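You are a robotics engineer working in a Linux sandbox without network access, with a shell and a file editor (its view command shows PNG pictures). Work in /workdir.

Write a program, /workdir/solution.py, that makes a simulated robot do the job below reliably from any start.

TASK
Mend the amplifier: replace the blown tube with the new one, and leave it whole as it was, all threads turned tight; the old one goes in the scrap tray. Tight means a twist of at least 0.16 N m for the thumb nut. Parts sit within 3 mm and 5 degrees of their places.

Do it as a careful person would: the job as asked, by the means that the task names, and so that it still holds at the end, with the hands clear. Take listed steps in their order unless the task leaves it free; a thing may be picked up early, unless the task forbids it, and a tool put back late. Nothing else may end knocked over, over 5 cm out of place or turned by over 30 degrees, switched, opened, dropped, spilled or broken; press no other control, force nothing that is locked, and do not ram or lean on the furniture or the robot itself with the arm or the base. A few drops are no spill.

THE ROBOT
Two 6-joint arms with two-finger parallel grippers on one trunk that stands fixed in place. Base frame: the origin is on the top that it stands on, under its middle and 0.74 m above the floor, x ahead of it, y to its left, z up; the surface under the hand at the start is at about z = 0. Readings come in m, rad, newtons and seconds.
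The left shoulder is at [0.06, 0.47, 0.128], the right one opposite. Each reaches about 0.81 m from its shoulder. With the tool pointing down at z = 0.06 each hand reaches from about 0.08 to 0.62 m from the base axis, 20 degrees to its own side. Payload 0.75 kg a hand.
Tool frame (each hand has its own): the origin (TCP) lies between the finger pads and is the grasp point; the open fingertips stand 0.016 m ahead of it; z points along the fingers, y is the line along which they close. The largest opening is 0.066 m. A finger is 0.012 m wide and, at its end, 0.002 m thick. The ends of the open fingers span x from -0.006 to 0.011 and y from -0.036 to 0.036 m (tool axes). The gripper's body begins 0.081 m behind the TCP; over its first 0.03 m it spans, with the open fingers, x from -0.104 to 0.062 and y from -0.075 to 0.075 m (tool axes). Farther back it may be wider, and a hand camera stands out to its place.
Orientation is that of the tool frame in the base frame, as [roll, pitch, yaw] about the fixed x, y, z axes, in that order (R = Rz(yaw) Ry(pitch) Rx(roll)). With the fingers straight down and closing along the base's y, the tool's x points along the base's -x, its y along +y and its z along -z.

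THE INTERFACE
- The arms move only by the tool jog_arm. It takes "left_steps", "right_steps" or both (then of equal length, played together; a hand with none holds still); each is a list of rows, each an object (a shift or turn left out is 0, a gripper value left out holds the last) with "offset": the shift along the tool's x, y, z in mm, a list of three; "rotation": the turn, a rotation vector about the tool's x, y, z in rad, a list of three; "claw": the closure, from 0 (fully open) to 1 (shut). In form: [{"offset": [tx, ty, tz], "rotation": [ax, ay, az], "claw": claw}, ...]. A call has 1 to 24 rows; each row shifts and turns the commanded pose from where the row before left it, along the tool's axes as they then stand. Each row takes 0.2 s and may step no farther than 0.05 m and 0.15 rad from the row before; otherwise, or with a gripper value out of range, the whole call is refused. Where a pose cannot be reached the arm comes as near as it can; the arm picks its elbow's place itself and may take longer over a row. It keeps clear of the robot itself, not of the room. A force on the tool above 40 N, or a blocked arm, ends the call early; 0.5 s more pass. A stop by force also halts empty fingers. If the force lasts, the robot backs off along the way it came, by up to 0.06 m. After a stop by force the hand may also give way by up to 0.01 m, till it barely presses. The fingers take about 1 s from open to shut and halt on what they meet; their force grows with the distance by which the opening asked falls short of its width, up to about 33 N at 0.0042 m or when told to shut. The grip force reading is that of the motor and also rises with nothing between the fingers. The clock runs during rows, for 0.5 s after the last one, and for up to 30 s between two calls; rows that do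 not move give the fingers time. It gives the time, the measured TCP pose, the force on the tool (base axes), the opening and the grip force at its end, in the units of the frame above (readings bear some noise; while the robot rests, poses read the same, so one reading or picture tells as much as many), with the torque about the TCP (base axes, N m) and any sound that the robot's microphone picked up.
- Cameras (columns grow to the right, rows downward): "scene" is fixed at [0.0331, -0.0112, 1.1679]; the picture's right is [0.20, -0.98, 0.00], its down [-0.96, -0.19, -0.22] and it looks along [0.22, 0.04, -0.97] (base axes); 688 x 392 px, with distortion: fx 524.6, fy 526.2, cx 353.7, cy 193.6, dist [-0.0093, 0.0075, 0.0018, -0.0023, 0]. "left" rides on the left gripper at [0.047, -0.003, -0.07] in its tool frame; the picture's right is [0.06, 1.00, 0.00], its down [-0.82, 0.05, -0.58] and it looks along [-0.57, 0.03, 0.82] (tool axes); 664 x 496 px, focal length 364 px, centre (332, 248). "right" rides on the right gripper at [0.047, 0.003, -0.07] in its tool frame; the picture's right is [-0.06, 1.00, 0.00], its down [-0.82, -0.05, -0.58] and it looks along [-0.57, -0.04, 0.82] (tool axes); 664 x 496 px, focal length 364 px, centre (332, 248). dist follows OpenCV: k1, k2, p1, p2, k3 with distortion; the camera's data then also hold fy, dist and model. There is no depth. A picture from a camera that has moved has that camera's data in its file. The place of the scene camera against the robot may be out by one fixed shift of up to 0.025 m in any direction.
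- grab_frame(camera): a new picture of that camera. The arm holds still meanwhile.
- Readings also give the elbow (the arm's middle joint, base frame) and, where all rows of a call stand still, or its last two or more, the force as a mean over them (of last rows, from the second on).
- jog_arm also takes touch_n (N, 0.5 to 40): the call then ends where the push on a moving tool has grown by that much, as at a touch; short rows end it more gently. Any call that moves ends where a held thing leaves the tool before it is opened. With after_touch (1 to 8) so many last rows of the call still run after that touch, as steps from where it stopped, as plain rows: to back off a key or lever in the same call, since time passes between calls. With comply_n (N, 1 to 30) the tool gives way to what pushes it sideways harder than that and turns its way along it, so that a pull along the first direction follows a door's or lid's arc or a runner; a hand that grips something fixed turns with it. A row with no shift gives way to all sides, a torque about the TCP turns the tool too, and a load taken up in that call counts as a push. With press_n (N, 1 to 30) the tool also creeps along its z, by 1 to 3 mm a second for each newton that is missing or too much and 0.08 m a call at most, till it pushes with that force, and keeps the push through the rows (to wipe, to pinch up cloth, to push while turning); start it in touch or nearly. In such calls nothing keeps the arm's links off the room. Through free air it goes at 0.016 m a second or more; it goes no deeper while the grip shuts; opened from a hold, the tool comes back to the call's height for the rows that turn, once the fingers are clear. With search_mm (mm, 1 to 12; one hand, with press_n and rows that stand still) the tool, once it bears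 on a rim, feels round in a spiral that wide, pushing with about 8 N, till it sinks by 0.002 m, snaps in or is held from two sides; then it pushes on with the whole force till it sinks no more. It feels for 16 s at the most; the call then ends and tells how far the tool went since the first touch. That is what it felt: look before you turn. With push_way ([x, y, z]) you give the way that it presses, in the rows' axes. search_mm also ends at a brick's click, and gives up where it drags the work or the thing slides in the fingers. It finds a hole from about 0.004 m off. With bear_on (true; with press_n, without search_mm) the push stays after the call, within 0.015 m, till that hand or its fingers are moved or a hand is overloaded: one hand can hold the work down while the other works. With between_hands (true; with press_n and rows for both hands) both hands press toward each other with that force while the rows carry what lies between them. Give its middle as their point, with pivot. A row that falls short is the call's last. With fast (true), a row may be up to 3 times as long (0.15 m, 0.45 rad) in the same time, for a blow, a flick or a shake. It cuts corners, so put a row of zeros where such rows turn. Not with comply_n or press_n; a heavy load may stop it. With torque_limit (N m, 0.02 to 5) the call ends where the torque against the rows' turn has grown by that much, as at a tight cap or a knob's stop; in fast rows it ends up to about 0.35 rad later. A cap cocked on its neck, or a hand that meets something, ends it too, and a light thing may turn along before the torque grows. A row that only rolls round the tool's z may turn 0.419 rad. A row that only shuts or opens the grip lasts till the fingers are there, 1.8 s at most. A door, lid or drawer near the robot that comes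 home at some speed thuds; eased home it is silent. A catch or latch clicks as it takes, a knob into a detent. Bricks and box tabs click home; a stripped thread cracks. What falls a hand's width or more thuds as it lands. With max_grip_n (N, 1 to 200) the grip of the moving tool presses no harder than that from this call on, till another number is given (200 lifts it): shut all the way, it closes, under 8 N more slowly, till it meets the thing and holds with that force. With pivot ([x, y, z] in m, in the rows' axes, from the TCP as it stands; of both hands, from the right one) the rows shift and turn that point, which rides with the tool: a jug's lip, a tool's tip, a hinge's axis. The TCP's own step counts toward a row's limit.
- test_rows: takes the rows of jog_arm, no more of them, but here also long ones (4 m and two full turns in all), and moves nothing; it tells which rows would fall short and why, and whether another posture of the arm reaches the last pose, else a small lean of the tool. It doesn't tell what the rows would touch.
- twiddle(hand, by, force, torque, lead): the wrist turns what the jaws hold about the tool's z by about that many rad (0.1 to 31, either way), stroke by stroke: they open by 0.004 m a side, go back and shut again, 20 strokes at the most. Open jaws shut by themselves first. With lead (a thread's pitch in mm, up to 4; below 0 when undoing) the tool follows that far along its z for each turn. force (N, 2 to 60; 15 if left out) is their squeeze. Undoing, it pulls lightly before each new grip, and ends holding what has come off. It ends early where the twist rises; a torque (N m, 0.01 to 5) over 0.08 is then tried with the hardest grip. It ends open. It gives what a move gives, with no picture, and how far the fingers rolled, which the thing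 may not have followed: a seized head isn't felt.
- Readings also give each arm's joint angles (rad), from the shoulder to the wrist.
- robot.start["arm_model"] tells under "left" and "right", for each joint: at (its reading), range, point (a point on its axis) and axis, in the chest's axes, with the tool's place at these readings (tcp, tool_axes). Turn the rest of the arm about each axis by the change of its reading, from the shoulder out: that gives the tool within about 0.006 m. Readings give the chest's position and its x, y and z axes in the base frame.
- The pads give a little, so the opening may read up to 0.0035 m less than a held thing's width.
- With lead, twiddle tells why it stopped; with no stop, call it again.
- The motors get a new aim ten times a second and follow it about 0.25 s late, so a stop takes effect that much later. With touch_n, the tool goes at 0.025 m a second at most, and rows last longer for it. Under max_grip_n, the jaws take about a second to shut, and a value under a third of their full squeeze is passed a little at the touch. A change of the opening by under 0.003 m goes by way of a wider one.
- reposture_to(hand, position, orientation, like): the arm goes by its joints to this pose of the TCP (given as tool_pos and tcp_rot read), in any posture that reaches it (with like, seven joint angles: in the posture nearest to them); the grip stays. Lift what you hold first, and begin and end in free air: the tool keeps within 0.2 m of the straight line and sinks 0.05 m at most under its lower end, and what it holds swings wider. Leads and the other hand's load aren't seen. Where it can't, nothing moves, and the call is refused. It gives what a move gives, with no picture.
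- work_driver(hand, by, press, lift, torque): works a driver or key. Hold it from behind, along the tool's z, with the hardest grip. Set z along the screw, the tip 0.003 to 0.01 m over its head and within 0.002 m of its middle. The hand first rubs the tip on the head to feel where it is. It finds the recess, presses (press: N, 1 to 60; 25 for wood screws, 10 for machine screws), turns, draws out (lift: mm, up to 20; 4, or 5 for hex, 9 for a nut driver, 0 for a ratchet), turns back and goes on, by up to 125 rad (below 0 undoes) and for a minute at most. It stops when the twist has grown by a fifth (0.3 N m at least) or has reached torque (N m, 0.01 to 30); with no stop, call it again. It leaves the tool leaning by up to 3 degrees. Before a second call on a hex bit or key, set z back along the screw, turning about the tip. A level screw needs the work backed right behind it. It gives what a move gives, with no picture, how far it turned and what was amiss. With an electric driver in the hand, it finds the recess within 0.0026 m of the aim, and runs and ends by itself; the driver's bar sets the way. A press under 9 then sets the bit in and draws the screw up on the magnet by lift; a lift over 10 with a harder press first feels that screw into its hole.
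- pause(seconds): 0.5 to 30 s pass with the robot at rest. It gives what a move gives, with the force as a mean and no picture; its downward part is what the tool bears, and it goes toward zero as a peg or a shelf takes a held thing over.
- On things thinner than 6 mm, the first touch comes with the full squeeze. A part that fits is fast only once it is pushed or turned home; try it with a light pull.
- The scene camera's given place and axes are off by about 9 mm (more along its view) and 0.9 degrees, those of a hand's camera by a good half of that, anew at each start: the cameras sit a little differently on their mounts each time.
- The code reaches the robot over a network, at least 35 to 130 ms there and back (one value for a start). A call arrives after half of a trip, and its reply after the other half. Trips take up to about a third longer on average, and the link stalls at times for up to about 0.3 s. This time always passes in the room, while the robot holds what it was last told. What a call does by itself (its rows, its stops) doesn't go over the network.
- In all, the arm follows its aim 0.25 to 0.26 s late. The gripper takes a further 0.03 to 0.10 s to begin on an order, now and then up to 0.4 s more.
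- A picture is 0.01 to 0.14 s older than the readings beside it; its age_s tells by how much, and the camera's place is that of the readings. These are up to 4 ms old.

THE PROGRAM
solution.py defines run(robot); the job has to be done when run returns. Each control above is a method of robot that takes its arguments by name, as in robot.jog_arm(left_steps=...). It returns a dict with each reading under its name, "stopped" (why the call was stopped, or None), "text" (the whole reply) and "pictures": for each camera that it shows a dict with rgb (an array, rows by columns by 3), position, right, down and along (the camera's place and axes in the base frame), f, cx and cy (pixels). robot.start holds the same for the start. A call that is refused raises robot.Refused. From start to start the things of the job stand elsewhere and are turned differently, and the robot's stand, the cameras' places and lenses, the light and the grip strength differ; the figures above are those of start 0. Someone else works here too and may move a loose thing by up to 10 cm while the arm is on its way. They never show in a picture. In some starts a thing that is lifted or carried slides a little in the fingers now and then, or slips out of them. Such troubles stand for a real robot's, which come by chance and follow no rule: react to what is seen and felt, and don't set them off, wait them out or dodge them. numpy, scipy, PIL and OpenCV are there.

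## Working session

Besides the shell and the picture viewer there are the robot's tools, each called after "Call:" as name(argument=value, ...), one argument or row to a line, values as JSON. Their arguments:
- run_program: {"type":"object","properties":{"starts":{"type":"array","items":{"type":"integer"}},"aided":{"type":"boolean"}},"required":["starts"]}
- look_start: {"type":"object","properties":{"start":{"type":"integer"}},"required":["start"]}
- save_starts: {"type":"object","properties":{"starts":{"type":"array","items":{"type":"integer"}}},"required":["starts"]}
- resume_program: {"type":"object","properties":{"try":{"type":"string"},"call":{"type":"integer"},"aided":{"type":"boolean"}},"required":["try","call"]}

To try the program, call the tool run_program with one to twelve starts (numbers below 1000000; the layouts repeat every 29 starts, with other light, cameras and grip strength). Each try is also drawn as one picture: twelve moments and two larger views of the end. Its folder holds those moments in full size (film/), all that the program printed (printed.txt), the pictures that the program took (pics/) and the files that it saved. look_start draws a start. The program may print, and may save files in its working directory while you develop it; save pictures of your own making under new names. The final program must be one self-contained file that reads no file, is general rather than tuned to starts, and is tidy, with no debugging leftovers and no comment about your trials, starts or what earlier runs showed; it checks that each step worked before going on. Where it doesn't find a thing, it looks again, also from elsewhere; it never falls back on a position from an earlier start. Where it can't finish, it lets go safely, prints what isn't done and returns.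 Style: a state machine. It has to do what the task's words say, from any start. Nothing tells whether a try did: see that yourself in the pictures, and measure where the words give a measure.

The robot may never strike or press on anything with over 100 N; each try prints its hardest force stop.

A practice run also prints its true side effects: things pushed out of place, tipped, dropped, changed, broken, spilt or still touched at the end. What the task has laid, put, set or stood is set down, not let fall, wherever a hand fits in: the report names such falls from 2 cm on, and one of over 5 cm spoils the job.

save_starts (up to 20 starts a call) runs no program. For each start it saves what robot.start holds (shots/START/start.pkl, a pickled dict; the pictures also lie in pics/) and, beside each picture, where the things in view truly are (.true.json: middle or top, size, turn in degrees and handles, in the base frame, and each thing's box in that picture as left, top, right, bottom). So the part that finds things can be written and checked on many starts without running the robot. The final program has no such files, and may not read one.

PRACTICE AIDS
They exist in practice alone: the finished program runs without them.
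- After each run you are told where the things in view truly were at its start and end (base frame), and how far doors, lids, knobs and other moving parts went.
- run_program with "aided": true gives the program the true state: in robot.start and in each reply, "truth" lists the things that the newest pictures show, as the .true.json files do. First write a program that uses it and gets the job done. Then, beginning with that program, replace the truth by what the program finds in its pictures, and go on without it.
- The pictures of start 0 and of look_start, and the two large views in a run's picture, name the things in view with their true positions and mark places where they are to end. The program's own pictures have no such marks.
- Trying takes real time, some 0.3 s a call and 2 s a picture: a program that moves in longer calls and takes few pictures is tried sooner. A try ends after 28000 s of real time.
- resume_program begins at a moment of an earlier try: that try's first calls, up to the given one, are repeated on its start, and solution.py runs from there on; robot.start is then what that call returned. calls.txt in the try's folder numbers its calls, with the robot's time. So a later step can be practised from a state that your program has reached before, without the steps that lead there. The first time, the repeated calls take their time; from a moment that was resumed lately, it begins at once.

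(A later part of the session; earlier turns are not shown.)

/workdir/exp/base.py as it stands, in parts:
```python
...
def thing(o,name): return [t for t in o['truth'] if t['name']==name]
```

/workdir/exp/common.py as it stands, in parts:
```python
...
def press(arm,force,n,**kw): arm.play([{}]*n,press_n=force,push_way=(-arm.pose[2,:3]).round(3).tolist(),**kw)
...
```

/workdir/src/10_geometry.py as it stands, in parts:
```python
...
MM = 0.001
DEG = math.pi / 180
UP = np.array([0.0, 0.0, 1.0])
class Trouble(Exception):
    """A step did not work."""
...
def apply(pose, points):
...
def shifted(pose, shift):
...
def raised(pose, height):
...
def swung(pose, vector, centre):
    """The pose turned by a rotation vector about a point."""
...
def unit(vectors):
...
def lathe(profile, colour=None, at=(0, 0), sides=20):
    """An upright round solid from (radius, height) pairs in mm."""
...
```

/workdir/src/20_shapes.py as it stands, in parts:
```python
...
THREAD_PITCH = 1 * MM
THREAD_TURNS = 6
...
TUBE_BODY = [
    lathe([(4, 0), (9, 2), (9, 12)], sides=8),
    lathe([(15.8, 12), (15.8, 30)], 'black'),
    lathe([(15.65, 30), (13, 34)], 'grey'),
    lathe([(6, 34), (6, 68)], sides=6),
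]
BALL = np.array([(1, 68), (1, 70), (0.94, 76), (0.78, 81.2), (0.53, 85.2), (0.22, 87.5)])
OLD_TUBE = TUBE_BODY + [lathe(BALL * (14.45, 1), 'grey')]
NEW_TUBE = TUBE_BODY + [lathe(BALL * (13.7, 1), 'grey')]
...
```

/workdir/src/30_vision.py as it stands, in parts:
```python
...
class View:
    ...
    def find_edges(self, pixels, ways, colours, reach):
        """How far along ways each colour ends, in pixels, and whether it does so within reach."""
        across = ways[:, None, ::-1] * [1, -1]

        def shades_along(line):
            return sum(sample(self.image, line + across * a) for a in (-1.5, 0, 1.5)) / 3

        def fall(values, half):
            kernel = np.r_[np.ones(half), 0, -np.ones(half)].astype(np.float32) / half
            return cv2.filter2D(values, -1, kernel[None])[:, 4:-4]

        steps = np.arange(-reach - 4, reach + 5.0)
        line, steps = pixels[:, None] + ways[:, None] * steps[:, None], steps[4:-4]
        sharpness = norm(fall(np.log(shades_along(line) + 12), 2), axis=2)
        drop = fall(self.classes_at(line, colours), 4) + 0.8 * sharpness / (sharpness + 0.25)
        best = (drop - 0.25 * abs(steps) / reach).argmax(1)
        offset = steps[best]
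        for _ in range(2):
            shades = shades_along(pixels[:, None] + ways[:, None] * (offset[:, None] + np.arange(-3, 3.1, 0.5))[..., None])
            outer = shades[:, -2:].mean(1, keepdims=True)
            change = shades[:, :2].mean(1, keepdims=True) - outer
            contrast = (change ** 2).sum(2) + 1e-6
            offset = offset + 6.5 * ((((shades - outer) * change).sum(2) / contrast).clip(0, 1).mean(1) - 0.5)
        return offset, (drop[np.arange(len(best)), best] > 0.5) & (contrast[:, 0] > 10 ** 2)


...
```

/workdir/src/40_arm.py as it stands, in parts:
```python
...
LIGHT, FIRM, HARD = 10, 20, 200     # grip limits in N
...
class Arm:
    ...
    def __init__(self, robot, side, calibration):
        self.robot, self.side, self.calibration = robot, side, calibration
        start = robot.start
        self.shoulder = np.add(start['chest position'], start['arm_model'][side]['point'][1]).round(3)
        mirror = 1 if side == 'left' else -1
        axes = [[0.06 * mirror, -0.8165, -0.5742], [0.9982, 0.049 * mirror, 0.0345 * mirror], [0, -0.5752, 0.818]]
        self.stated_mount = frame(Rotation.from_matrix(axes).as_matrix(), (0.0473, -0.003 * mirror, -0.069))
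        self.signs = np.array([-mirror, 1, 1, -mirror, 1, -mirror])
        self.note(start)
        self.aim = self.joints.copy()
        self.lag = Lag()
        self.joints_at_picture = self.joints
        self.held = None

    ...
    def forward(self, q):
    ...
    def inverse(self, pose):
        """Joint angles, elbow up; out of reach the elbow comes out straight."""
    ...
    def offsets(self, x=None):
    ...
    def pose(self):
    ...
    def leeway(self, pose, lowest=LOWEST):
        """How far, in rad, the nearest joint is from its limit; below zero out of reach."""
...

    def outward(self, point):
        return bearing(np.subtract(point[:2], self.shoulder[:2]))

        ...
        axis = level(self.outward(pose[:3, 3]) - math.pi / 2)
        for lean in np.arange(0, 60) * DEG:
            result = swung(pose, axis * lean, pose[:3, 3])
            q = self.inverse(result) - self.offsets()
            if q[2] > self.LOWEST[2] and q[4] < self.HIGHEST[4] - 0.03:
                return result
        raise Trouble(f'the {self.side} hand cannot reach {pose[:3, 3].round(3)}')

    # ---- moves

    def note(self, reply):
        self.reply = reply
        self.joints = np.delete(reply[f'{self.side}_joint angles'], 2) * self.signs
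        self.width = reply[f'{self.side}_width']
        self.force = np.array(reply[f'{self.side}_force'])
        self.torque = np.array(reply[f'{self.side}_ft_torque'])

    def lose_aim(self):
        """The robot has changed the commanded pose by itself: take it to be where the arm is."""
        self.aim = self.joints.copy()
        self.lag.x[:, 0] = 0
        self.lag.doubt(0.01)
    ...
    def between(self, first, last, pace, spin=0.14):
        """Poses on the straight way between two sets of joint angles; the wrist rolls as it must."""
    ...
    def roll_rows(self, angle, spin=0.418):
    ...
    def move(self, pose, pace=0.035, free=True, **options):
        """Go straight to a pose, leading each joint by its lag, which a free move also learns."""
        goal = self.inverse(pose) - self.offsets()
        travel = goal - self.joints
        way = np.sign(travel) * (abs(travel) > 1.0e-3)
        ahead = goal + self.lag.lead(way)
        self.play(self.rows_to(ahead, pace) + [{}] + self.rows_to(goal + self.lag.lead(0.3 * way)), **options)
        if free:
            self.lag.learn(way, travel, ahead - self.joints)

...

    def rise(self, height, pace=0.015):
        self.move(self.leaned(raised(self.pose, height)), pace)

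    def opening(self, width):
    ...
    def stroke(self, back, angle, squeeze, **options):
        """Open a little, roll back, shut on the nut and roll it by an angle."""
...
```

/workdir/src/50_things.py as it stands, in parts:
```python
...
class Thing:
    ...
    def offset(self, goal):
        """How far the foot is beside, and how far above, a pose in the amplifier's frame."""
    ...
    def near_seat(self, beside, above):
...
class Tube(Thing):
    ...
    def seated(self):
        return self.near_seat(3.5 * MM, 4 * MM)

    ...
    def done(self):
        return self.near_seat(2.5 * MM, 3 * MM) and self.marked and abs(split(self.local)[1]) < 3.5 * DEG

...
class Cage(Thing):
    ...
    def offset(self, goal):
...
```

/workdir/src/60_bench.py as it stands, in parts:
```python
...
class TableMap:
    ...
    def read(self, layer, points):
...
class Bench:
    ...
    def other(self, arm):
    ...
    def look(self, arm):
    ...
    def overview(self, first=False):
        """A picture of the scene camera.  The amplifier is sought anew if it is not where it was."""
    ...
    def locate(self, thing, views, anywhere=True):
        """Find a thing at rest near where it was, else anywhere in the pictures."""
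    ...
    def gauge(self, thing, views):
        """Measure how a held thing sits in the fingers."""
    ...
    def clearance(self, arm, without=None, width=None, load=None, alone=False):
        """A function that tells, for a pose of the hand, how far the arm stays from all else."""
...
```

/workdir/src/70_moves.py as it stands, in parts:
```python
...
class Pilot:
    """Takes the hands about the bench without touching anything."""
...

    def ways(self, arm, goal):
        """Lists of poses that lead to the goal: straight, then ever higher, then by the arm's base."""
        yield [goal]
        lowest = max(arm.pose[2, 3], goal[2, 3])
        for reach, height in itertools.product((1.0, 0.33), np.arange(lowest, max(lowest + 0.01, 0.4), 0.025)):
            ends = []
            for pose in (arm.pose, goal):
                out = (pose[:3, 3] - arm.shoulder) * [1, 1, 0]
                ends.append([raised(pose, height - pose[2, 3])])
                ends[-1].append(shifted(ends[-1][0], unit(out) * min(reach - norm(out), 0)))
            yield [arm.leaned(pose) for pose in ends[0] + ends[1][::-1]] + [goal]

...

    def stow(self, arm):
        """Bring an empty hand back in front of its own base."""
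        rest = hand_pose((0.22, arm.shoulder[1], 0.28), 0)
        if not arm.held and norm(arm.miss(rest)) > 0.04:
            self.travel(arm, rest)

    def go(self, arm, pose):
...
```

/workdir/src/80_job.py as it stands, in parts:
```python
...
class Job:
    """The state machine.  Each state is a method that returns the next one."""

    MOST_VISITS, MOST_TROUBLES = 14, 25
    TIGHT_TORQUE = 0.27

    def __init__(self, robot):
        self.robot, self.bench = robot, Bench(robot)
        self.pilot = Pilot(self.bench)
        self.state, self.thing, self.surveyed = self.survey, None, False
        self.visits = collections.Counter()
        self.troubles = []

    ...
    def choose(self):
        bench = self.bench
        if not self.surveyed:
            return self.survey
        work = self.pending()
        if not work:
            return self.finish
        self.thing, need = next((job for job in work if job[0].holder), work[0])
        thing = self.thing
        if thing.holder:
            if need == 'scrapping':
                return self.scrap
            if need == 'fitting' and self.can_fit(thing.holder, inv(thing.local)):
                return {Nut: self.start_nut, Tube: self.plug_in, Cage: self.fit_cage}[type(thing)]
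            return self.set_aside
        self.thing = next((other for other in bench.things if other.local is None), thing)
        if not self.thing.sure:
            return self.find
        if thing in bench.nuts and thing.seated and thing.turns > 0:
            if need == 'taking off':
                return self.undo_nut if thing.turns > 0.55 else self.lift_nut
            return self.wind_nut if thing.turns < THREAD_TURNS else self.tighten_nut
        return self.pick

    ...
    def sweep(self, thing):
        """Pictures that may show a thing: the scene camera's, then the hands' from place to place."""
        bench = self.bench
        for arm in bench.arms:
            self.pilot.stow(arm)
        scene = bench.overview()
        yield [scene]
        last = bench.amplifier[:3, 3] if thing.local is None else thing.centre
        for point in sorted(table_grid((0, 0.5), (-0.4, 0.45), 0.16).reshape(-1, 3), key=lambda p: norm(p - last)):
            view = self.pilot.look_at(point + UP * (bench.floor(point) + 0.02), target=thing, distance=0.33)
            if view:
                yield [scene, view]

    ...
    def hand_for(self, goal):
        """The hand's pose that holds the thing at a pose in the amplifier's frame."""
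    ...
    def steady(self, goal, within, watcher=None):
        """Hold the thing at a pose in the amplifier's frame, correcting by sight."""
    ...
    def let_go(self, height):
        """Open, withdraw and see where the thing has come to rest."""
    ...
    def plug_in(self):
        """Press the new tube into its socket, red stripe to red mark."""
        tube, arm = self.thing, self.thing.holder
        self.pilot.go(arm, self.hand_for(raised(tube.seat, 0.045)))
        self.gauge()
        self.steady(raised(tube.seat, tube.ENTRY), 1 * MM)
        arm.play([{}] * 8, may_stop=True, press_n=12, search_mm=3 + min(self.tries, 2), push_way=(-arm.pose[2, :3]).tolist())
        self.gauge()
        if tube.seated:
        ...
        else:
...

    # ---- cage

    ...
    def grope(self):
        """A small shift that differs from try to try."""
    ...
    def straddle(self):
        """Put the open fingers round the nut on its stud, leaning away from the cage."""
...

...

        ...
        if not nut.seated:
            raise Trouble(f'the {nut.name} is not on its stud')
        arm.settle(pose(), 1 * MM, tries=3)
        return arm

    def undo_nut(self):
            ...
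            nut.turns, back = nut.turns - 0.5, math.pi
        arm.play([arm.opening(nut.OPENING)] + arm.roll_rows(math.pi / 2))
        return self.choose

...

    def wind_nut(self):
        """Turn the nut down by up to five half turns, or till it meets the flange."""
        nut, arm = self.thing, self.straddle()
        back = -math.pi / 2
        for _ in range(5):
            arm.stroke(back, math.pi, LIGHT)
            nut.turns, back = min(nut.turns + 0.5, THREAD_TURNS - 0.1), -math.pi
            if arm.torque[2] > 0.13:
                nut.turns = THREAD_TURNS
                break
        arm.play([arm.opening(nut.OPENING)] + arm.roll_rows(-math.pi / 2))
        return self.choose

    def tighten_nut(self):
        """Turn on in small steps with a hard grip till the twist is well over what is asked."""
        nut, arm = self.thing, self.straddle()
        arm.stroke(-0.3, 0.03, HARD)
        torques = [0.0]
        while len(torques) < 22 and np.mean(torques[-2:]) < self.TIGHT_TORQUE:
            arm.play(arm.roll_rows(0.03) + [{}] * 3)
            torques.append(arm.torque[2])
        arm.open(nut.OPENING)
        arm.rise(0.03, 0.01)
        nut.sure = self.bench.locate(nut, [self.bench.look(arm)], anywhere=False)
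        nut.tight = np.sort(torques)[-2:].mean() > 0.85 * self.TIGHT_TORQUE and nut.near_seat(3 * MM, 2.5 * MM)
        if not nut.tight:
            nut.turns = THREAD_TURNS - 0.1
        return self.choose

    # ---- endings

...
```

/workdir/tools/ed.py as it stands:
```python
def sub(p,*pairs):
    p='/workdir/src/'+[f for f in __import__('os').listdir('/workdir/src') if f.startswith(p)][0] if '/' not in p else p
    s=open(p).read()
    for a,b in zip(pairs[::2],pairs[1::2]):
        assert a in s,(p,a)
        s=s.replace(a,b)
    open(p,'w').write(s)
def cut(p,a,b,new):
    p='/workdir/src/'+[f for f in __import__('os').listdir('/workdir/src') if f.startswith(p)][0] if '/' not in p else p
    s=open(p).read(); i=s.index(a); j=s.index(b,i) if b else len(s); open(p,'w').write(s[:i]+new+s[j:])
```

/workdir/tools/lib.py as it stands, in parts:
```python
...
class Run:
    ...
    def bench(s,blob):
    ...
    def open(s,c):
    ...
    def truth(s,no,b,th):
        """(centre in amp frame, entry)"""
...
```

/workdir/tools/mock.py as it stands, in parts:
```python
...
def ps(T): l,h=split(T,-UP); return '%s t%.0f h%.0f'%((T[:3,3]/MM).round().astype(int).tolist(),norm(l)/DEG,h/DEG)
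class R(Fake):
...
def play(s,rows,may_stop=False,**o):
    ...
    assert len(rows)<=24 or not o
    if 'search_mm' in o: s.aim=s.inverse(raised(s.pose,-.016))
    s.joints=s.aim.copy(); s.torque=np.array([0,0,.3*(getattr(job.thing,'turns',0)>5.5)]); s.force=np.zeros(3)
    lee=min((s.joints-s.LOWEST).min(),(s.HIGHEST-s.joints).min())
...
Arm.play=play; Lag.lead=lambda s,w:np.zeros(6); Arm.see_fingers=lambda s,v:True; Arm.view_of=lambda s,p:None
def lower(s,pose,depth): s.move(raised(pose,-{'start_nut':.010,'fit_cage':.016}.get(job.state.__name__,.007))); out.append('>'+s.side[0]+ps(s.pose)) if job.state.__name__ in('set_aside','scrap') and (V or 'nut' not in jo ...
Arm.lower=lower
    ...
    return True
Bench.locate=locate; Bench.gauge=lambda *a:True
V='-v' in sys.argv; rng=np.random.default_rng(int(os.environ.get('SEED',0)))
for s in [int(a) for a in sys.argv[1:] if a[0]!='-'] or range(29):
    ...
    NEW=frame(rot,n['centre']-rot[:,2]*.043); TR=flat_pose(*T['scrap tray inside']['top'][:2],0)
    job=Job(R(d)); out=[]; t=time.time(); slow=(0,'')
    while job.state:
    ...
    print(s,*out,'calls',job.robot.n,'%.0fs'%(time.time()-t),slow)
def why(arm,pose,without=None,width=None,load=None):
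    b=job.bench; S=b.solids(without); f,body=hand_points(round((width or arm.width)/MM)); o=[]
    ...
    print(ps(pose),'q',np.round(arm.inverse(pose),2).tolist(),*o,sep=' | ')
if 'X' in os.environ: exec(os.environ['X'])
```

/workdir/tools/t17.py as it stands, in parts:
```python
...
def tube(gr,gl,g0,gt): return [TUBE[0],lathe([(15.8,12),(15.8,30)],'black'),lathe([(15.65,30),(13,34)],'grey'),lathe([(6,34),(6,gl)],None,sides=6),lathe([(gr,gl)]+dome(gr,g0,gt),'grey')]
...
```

View /workdir/view/a.png

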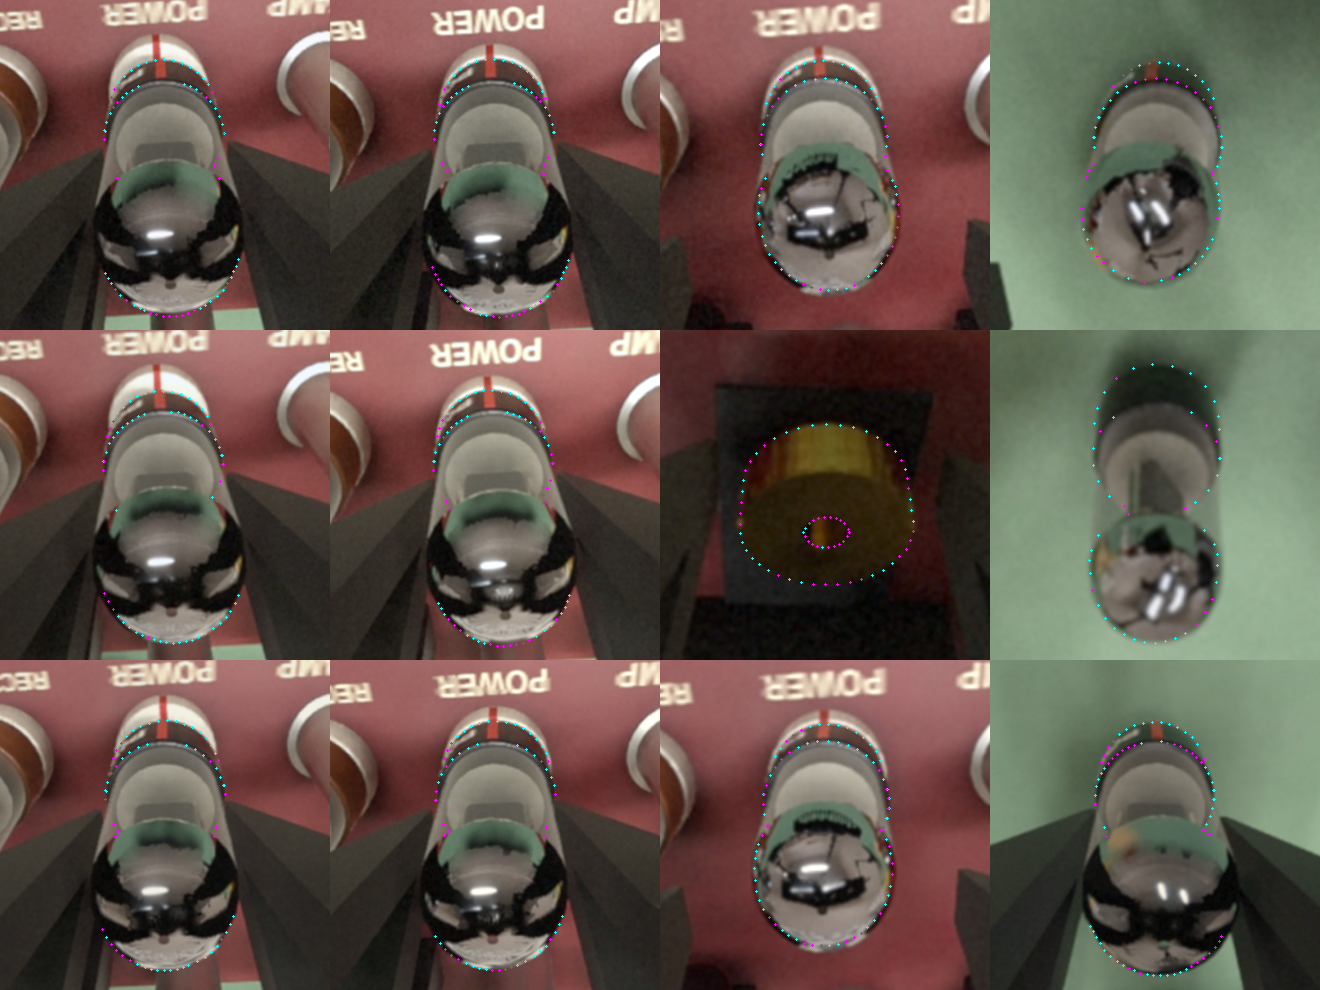

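```bash
cd /workdir; cat > tools/t22.py <<'EOF'
exec(open('/workdir/tools/lib.py').read())
C=[]
for g in sorted(glob.glob('/workdir/runs/020*')):
    r=Run(g)
    for c in r.cases:
        if c[1] in('gauge','locate') and 'tube' in c[2] and len(c[3])==1 and r.views[c[3][0]]['side']=='right':
            b,th,V=r.open(c); t,e=r.truth(c[3][0],b,th)
            if t is not None and norm(t[:2])<.012:
                V[0].maps={k:V[0].maps[k] for k in('black','grey')}; b.table=None; C.append((b,th,V,t,th.local.copy()))
for rb,rn,ro,dz in ((15.8,13.7,14.45,0),(15.8,14.1,14.8,0),(16,14.1,14.8,0),(15.8,13.9,14.6,1),(15.8,13.7,14.45,2)):
    E=collections.defaultdict(list)
    for b,th,V,t,l in C:
        th.local=l.copy(); th.solids=[TUBE_BODY[0],lathe([(rb,12),(rb,30)],'black'),lathe([(rb-.15,30),(13,34)],'grey'),TUBE_BODY[3],lathe(BALL*(rn if th is b.new else ro,1)+(0,dz),'grey')]
        ok=b.gauge(th,V) if th.holder else b.locate(th,V,False)
        E[th.name,bool(th.holder)].append((t-apply(inv(b.amplifier)@th.pose,(0,0,.043)))/MM)
    print(rb,rn,ro,dz,*[f'{k[0][0]}{int(k[1])} {np.mean(e,0)}±{np.std(e,0)}' for k,e in E.items()])
EOF
python3 tools/t22.py
```

```text
15.8 13.7 14.45 0 b0 [ 0.  -0.3 -1.5]±[0.  0.1 0.2] b1 [ 0.4  0.3 -1.1]±[0.2 0.1 0.3] n1 [ 0.5  0.1 -2.2]±[0.7 0.2 0.6] n0 [ 0.2  0.1 -0.9]±[0.1 0.  0.2]
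15.8 14.1 14.8 0 b0 [-0.4 -0.3  0.4]±[0.  0.1 0.2] b1 [ 0.3  0.3 -0.7]±[0.3 0.1 0.3] n1 [ 0.4  0.1 -1.6]±[0.5 0.2 0.6] n0 [ 0.1 -0.1 -0.5]±[0.2 0.1 0.6]
16 14.1 14.8 0 b0 [-0.6 -0.2  0.6]±[0.1 0.1 0.2] b1 [-0.1  0.3 -0.3]±[0.2 0.1 0.3] n1 [ 0.   0.1 -1.4]±[0.6 0.3 0.5] n0 [-0.1 -0.  -0.5]±[0.1 0.1 0.5]
15.8 13.9 14.6 1 b0 [-0.2 -0.3  0.1]±[0.  0.1 0.2] b1 [ 0.2  0.3 -0. ]±[0.3 0.1 0.2] n1 [ 0.5  0.1 -1. ]±[0.3 0.2 0.6] n0 [ 0.1 -0.1 -0.6]±[0.1 0.  0.7]
15.8 13.7 14.45 2 b0 [-0.  -0.3  0. ]±[0.  0.1 0.2] b1 [0.1 0.3 0.9]±[0.3 0.1 0.3] n1 [ 0.4  0.1 -0.4]±[0.4 0.2 0.6] n0 [ 0.2  0.  -0.7]±[0.1 0.2 0.2]
```

```bash
cd /workdir; cat > /tmp/e.py <<'EOF'
exec(open('/workdir/tools/ed.py').read())
sub('20',"lathe([(15.8, 12), (15.8, 30)], 'black')","lathe([(15.95, 12), (15.95, 30)], 'black')","(15.65, 30)","(15.8, 30)",
"[(1, 68), (1, 70), (0.94, 76), (0.78, 81.2), (0.53, 85.2), (0.22, 87.5)]","[(1, 69), (1, 71), (0.94, 77), (0.78, 82.2), (0.53, 86), (0.22, 88)]","14.45, 1","14.55, 1","13.7, 1","13.95, 1")
sub('30',"""        return offset, (drop[np.arange(len(best)), best] > 0.5) & (contrast[:, 0] > 10 ** 2)""","""        plain = contrast[:, 0] > np.clip(0.25 * shades.mean((1, 2)), 5, 10) ** 2
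        return offset, plain & (drop[np.arange(len(best)), best] > 0.5)""")
sub('40',"""        self.torque = np.array(reply[f'{self.side}_ft_torque'])
""","""        self.torque = np.array(reply[f'{self.side}_ft_torque'])
        self.sounds += str(reply.get('heard', ''))

    @property
    def twist(self):
        """The torque against tightening: the lesser of those about the vertical and the tool's axis."""
        return min(self.torque @ UP, -self.torque @ self.pose[:3, 2])
""","""        self.note(start)
""","""        self.sounds = ''
        self.note(start)
""")
sub('50',"return self.near_seat(3.5 * MM, 4 * MM)","return self.near_seat(4 * MM, 5 * MM)","self.near_seat(2.5 * MM, 3 * MM) and self.marked","self.seated and self.marked")
cut('80',"        self.pilot.go(arm, self.hand_for(raised(tube.seat, 0.045)))","    # ---- cage",'''        if not tube.near_seat(0.012, 0.05):
            self.pilot.go(arm, self.hand_for(raised(tube.seat, 0.045)))
            self.gauge()
        over = raised(shifted(tube.seat, self.grope()), tube.ENTRY)
        self.steady(over, 0.8 * MM)
        arm.sounds = ''
        arm.lower(self.hand_for(over), tube.ENTRY + 0.008)
        if not tube.near_seat(4 * MM, 8 * MM):
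            arm.press(12, search_mm=3)
            self.gauge()
        for force in (12, 18):
            if tube.near_seat(4 * MM, 8 * MM) and 'snap' not in arm.sounds:
                arm.press(force)
        self.gauge()
        if tube.seated:
            self.let_go(0.045)
        else:
            arm.move(raised(arm.pose, 0.012), 4 * MM, free=False)
        return self.choose

''')
sub('40',"""    def rise(self""",'''    def press(self, force, **options):
        self.play([{}] * 8, may_stop=True, press_n=force, push_way=(-self.pose[2, :3]).tolist(), **options)

    def rise(self''')
cut('80',"    def wind_nut","    # ---- endings",'''    def wind_nut(self):
        """Turn the nut down by up to six half turns, to a little short of the flange."""
        nut, arm = self.thing, self.straddle()
        back = -math.pi / 2
        for _ in range(min(6, int(2 * (THREAD_TURNS - nut.turns) - 0.1))):
            arm.stroke(back, math.pi, LIGHT)
            nut.turns, back = nut.turns + 0.5, -math.pi
        arm.play([arm.opening(nut.OPENING)] + arm.roll_rows(back + math.pi / 2))
        return self.choose

    def tighten_nut(self):
        """Turn on in small steps with a hard grip till the twist is well over what is asked."""
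        nut, arm = self.thing, self.straddle()
        arm.stroke(-math.pi / 2, 0, HARD)
        twists, turned = [0.0, 0.0], 0.0
        while turned < math.pi and min(twists[-2:]) < self.TIGHT_TWIST:
            angle = 0.1 if twists[-1] < 0.1 else 0.03
            arm.play(arm.roll_rows(angle) + [{}] * 2)
            twists.append(arm.twist)
            turned += angle
        arm.open(nut.OPENING)
        arm.play(arm.roll_rows(math.pi / 2 - turned))
        arm.rise(0.03, 0.01)
        nut.sure = self.bench.locate(nut, [self.bench.look(arm)], anywhere=False)
        nut.tight = sorted(twists)[-2] > 0.85 * self.TIGHT_TWIST and nut.near_seat(3 * MM, 2.5 * MM)
        return self.choose

''')
sub('80',"TIGHT_TORQUE = 0.27","TIGHT_TWIST = 0.26      # N m; 0.16 is asked","return self.wind_nut if thing.turns < THREAD_TURNS else","return self.wind_nut if thing.turns < THREAD_TURNS - 0.55 else",
"""            raise Trouble(f'the {nut.name} is not on its stud')
""","""            raise Trouble(f'the {nut.name} is not on its stud')
        seen = THREAD_TURNS - nut.offset(nut.seat)[1] / THREAD_PITCH
        nut.turns = max(np.clip(nut.turns, seen - 2, seen + 2), 0.1)
""","arm.play([arm.opening(nut.OPENING)] + arm.roll_rows(math.pi / 2))","arm.play([arm.opening(nut.OPENING)] + arm.roll_rows(back - math.pi / 2))")
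sub('/workdir/tools/mock.py',"    if 'search_mm' in o: s.aim=s.inverse(raised(s.pose,-.016))\n","","'fit_cage':.016}","'fit_cage':.016,'plug_in':.016}","    job=Job(R(d));","    print0=print; job=Job(R(d));","Bench.locate=locate;","Job.finish=lambda s:[s.pilot.stow(a) for a in s.bench.arms] and None\nBench.locate=locate;")
EOF
python3 /tmp/e.py; cat > /tmp/x.py <<'EOF'
_t=Pilot.travel
def tr(s,arm,goal):
    try: _t(s,arm,goal)
    except Trouble:
        print(arm.side); why(arm,arm.pose,arm.held,load=arm.held); why(arm,goal,arm.held,load=arm.held); print('other',ps(s.bench.other(arm).pose))
        room=s.bench.clearance(arm,arm.held,load=arm.held)
        for way in list(s.ways(arm,goal))[::2]:
            J=[arm.inverse(p) for p in (arm.pose,*way)]; P=[p for a,b in zip(J,J[1:]) for p in arm.between(a,b,.02)]
            w=min(P,key=room); print('%.0f lee %.2f'%(room(w)/MM,min(arm.leeway(p,arm.PASSABLE) for p in P)),end=' '); why(arm,w,arm.held,load=arm.held)
        raise
Pilot.travel=tr
EOF
python3 - <<'EOF'
s=open('/workdir/tools/mock.py').read()
i=s.index('def why('); j=s.index("if 'X' in os.environ"); w=s[i:j]; s=s[:i]+s[j:]
s=s.replace("V='-v' in",w+"if '-w' in sys.argv:\n"+''.join('    '+l for l in open('/tmp/x.py'))+"V='-v' in")
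open('/workdir/tools/mock.py','w').write(s)
EOF
python3 tools/mock.py 10 13 -w
```

```text
right
[220, -470, 280] t0 h-0 | q | [0.0, -0.64, 1.95, 0.0, 1.82, 0.0] | fing z265 leaf138 221@[187. -80.  33.] | body z350 leaf111 238@[ 233. -150.   91.] | fore z405 leaf210 274@[ -30. -220.  114.]
[13, 101, 128] t3 h165 | q | [1.65, 0.86, 0.55, -0.0, 1.68, -1.23] | fing z112 leaf343 28@[ 15. 100.  78.] | body z196 leaf305 16@[-36.  -0. 200.] | fore z279 leaf330 71@[-128.   -0.  477.]
other [220, 470, 280] t0 h-0
-13 lee 0.17 [32, 47, 142] t3 h150 | q | [1.62, 0.55, 1.05, 0.0, 1.49, -0.99] | fing z126 leaf303 11@[-36.  -0. 200.] | body z209 leaf273 -13@[-36.  -0. 200.] | fore z341 leaf320 90@[-128.   -0.  477.]
5 lee 0.13 [13, 101, 206] t14 h165 | q | [1.65, 0.68, 0.63, 0.0, 1.59, -1.23] | fing z187 leaf341 41@[-128.   -0.  477.] | body z266 leaf299 5@[-128.   -0.  477.] | fore z323 leaf330 83@[-128.   -0.  477.]
5 lee 0.13 [13, 101, 241] t20 h165 | q | [1.65, 0.6, 0.67, 0.0, 1.53, -1.23] | fing z220 leaf340 32@[-128.   -0.  477.] | body z290 leaf297 5@[-128.   -0.  477.] | fore z342 leaf327 99@[-128.   -0.  477.]
-12 lee 0.14 [19, 26, 280] t17 h165 | q | [1.65, 0.32, 1.0, -0.0, 1.53, -1.23] | fing z260 leaf318 37@[-128.   -0.  477.] | body z334 leaf278 -12@[-128.   -0.  477.] | fore z395 leaf326 121@[-128.   -0.  477.]
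3 lee 0.17 [18, 45, 330] t25 h165 | q | [1.65, 0.34, 0.82, -0.0, 1.54, -1.23] | fing z308 leaf323 45@[-128.   -0.  477.] | body z368 leaf279 3@[-128.   -0.  477.] | fore z391 leaf325 136@[-128.   -0.  477.]
5 lee 0.04 [13, 101, 244] t21 h165 | q | [1.65, 0.58, 0.7, 0.0, 1.5, -1.23] | fing z223 leaf340 32@[-128.   -0.  477.] | body z291 leaf297 5@[-128.   -0.  477.] | fore z346 leaf327 102@[-128.   -0.  477.]
10 >r[-30, -220, 124] t0 h60 >r[226, 151, 51] t54 h15 <l[20, 187, 66] t0 h-133 >l[13, 100, 66] t0 h-180 !!pick:the right hand has no free way calls 116 7s (2, 'survey')
right
[224, 55, 139] t57 h0 | q | [1.58, 0.68, 1.15, -1.01, 1.44, 1.79] | fing z123 leaf149 59@[236.  55.  39.] | body z125 leaf188 37@[-36.  -0. 200.] | fore z247 leaf327 77@[-128.   -0.  477.]
[220, -470, 280] t0 h-0 | q | [0.0, -0.64, 1.95, 0.0, 1.82, 0.0] | fing z265 leaf191 157@[ 233. -250.   91.] | body z350 leaf157 219@[  45. -190.  115.] | fore z405 leaf240 274@[  45. -190.  115.]
other [256, 132, 179] t15 h-100
19 lee 0.38 [224, 36, 144] t55 h-0 | q | [1.57, 0.6, 1.26, -0.98, 1.41, 1.8] | fing z128 leaf147 56@[236.  55.  39.] | body z133 leaf182 41@[-36.  -0. 200.] | fore z258 leaf325 91@[-128.   -0.  477.]
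1 lee 0.14 [224, 55, 194] t57 h0 | q | [1.58, 0.64, 1.03, -1.0, 1.52, 1.66] | fing z178 leaf149 88@[ 233. -105.   85.] | body z180 leaf188 47@[-128.   -0.  477.] | fore z303 leaf327 92@[-128.   -0.  477.]
-6 lee 0.14 [224, 55, 316] t61 h-6 | q | [1.59, 0.58, 0.76, -1.05, 1.61, 1.53] | fing z297 leaf149 172@[  45. -190.  115.] | body z294 leaf197 66@[-128.   -0.  477.] | fore z346 leaf330 121@[-128.   -0.  477.]
1 lee 0.33 [224, 55, 192] t57 h0 | q | [1.58, 0.64, 1.04, -1.0, 1.52, 1.67] | fing z176 leaf149 86@[ 233. -105.   85.] | body z178 leaf188 46@[-128.   -0.  477.] | fore z300 leaf327 91@[-128.   -0.  477.]
-3 lee 0.14 [224, 55, 330] t59 h-3 | q | [1.58, 0.68, 0.52, -1.05, 1.72, 1.34] | fing z313 leaf149 182@[  45. -190.  115.] | body z312 leaf198 77@[-128.   -0.  477.] | fore z324 leaf327 122@[-128.   -0.  477.]
-4 lee 0.06 [224, 55, 324] t62 h-8 | q | [1.59, 0.55, 0.8, -1.08, 1.57, 1.6] | fing z305 leaf149 179@[  45. -190.  115.] | body z300 leaf200 65@[-128.   -0.  477.] | fore z352 leaf330 122@[-128.   -0.  477.]
13 >r[45, -190, 124] t0 h90 >r[224, 55, 49] t57 h-0 !!scrap:the right hand has no free way calls 100 5s (3, 'scrap')  File "/tmp/e.py", line 12
    """The torque against tightening: the lesser of those about the vertical and the tool's axis."""
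                                                                                         ^
SyntaxError: unterminated string literal (detected at line 12)
```

```bash
cd /workdir; python3 - <<'EOF'
s=open('/tmp/e.py').read()
s=s.replace('''""","""        self.torque = np.array(reply[f'{self.side}_ft_torque'])
        self.sounds''','''""",\'\'\'        self.torque = np.array(reply[f'{self.side}_ft_torque'])
        self.sounds''').replace('''-self.torque @ self.pose[:3, 2])
""",''','''-self.torque @ self.pose[:3, 2])
\'\'\',''')
exec(s)
cut('70','    def ways(self','    def stow(','''    def ways(self, arm, goal, passable):
        """Lists of poses by which to reach the goal: none, then ever higher ones, then any."""
        yield []
        ends, lowest = (arm.pose, goal), max(arm.pose[2, 3], goal[2, 3])
        for reach, height in itertools.product((1.0, 0.33), np.arange(lowest, max(lowest + 0.01, 0.4), 0.025)):
            lifted = [raised(pose, height - pose[2, 3]) for pose in ends]
            drawn_in = [arm.drawn_in(pose, reach) for pose in lifted]
            yield [lifted[0], *drawn_in, lifted[1]]
        shifts = sorted(np.random.default_rng(0).uniform((-0.16, -0.16, 0), 0.16, (120, 3)), key=norm)
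        exits = [[shifted(end, shift) for shift in shifts if passable([end, arm.leaned(shifted(end, shift))])]
                 for end in ends]
        yield from itertools.product(*(poses[::1 + len(poses) // 14] for poses in exits))

    def travel(self, arm, goal):
        room = self.bench.clearance(arm, arm.held, load=arm.held)
        ends = [(pose[:3, 3], min(room(pose), self.AMPLE) - 3 * MM) for pose in (arm.pose, goal)]

        def clear(pose):
            need = min(self.AMPLE, *(margin + 0.12 * norm(pose[:2, 3] - at[:2]) for at, margin in ends))
            return arm.leeway(pose, arm.PASSABLE) > -0.04 and room(pose) >= need

        def passable(poses):
            joints = [arm.inverse(pose) for pose in poses]
            return all(clear(pose) for a, b in zip(joints, joints[1:]) for pose in arm.between(a, b, 0.02)[1:])

        for way in self.ways(arm, goal, passable):
            poses = [arm.pose, *map(arm.leaned, way), goal]
            if passable(poses):
                for before, pose in zip(poses, poses[1:]):
                    if norm(pose - before) > 1e-3:
                        arm.move(pose, 0.025 if arm.held else 0.04)
                return
        raise Trouble(f'the {arm.side} hand has no free way')

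''')
cut('40','    def outward(self','    # ---- moves','''    def outward(self, pose):
        return (pose[:3, 3] - self.shoulder) * [1, 1, 0]

    def drawn_in(self, pose, reach):
        """The pose, brought within this reach of the arm's base."""
        out = self.outward(pose)
        return shifted(pose, unit(out) * min(reach - norm(out), 0))

    def leaned(self, pose):
        """The pose, with the fingers leaned away from the shoulder as far as its reach needs."""
        axis = np.cross(unit(self.outward(pose)), UP)
        for lean in np.arange(0, 60) * DEG:
            result = swung(pose, axis * lean, pose[:3, 3])
            q = self.inverse(result) - self.offsets()
            if q[2] > self.LOWEST[2] and q[4] < self.HIGHEST[4] - 0.03:
                return result
        return pose

''')
sub('40',"""        travel = goal - self.joints
""","""        if norm(self.forward(goal + self.offsets()) - pose) > 1 * MM:
            raise Trouble(f'the {self.side} hand cannot reach {pose[:3, 3].round(3)}')
        travel = goal - self.joints
""")
sub('80',"""        self.pilot.stow(arm)
        tube.sure = bench.locate(tube, [bench.look(bench.other(arm))])
""","""        self.pilot.stow(bench.other(arm))
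        self.pilot.stow(arm)
        tube.sure = bench.locate(tube, [bench.overview()])
""")
EOF
python3 tools/mock.py 10 13 0 18 -w
```

```text
10 >r[-30, -220, 124] t0 h60 >r[226, 151, 51] t54 h15 <l[20, 187, 66] t0 h-133 >l[13, 100, 66] t0 h-180 <r[13, 101, 66] t0 h165 calls 227 10s (3, 'pick')
13 >r[45, -190, 124] t0 h90 >r[225, 60, 47] t60 h-15 <l[120, 189, 66] t0 h65 >l[81, -19, 66] t0 h45 <r[81, -19, 66] t0 h45 calls 223 5s (2, 'scrap')
0 >r[165, -190, 124] t0 h90 >r[374, 105, 47] t60 h0 <r[93, 39, 66] t0 h71 calls 210 5s (2, 'survey')
18 >r[-15, -190, 124] t0 h120 >r[226, 151, 51] t54 h15 <l[116, 264, 19] t32 h20 >l[61, 63, 64] t60 h-36 <r[64, 58, 66] t0 h-120 calls 225 5s (2, 'scrap')
```

```bash
cd /workdir; tools/build
```

```text
(no output)
```

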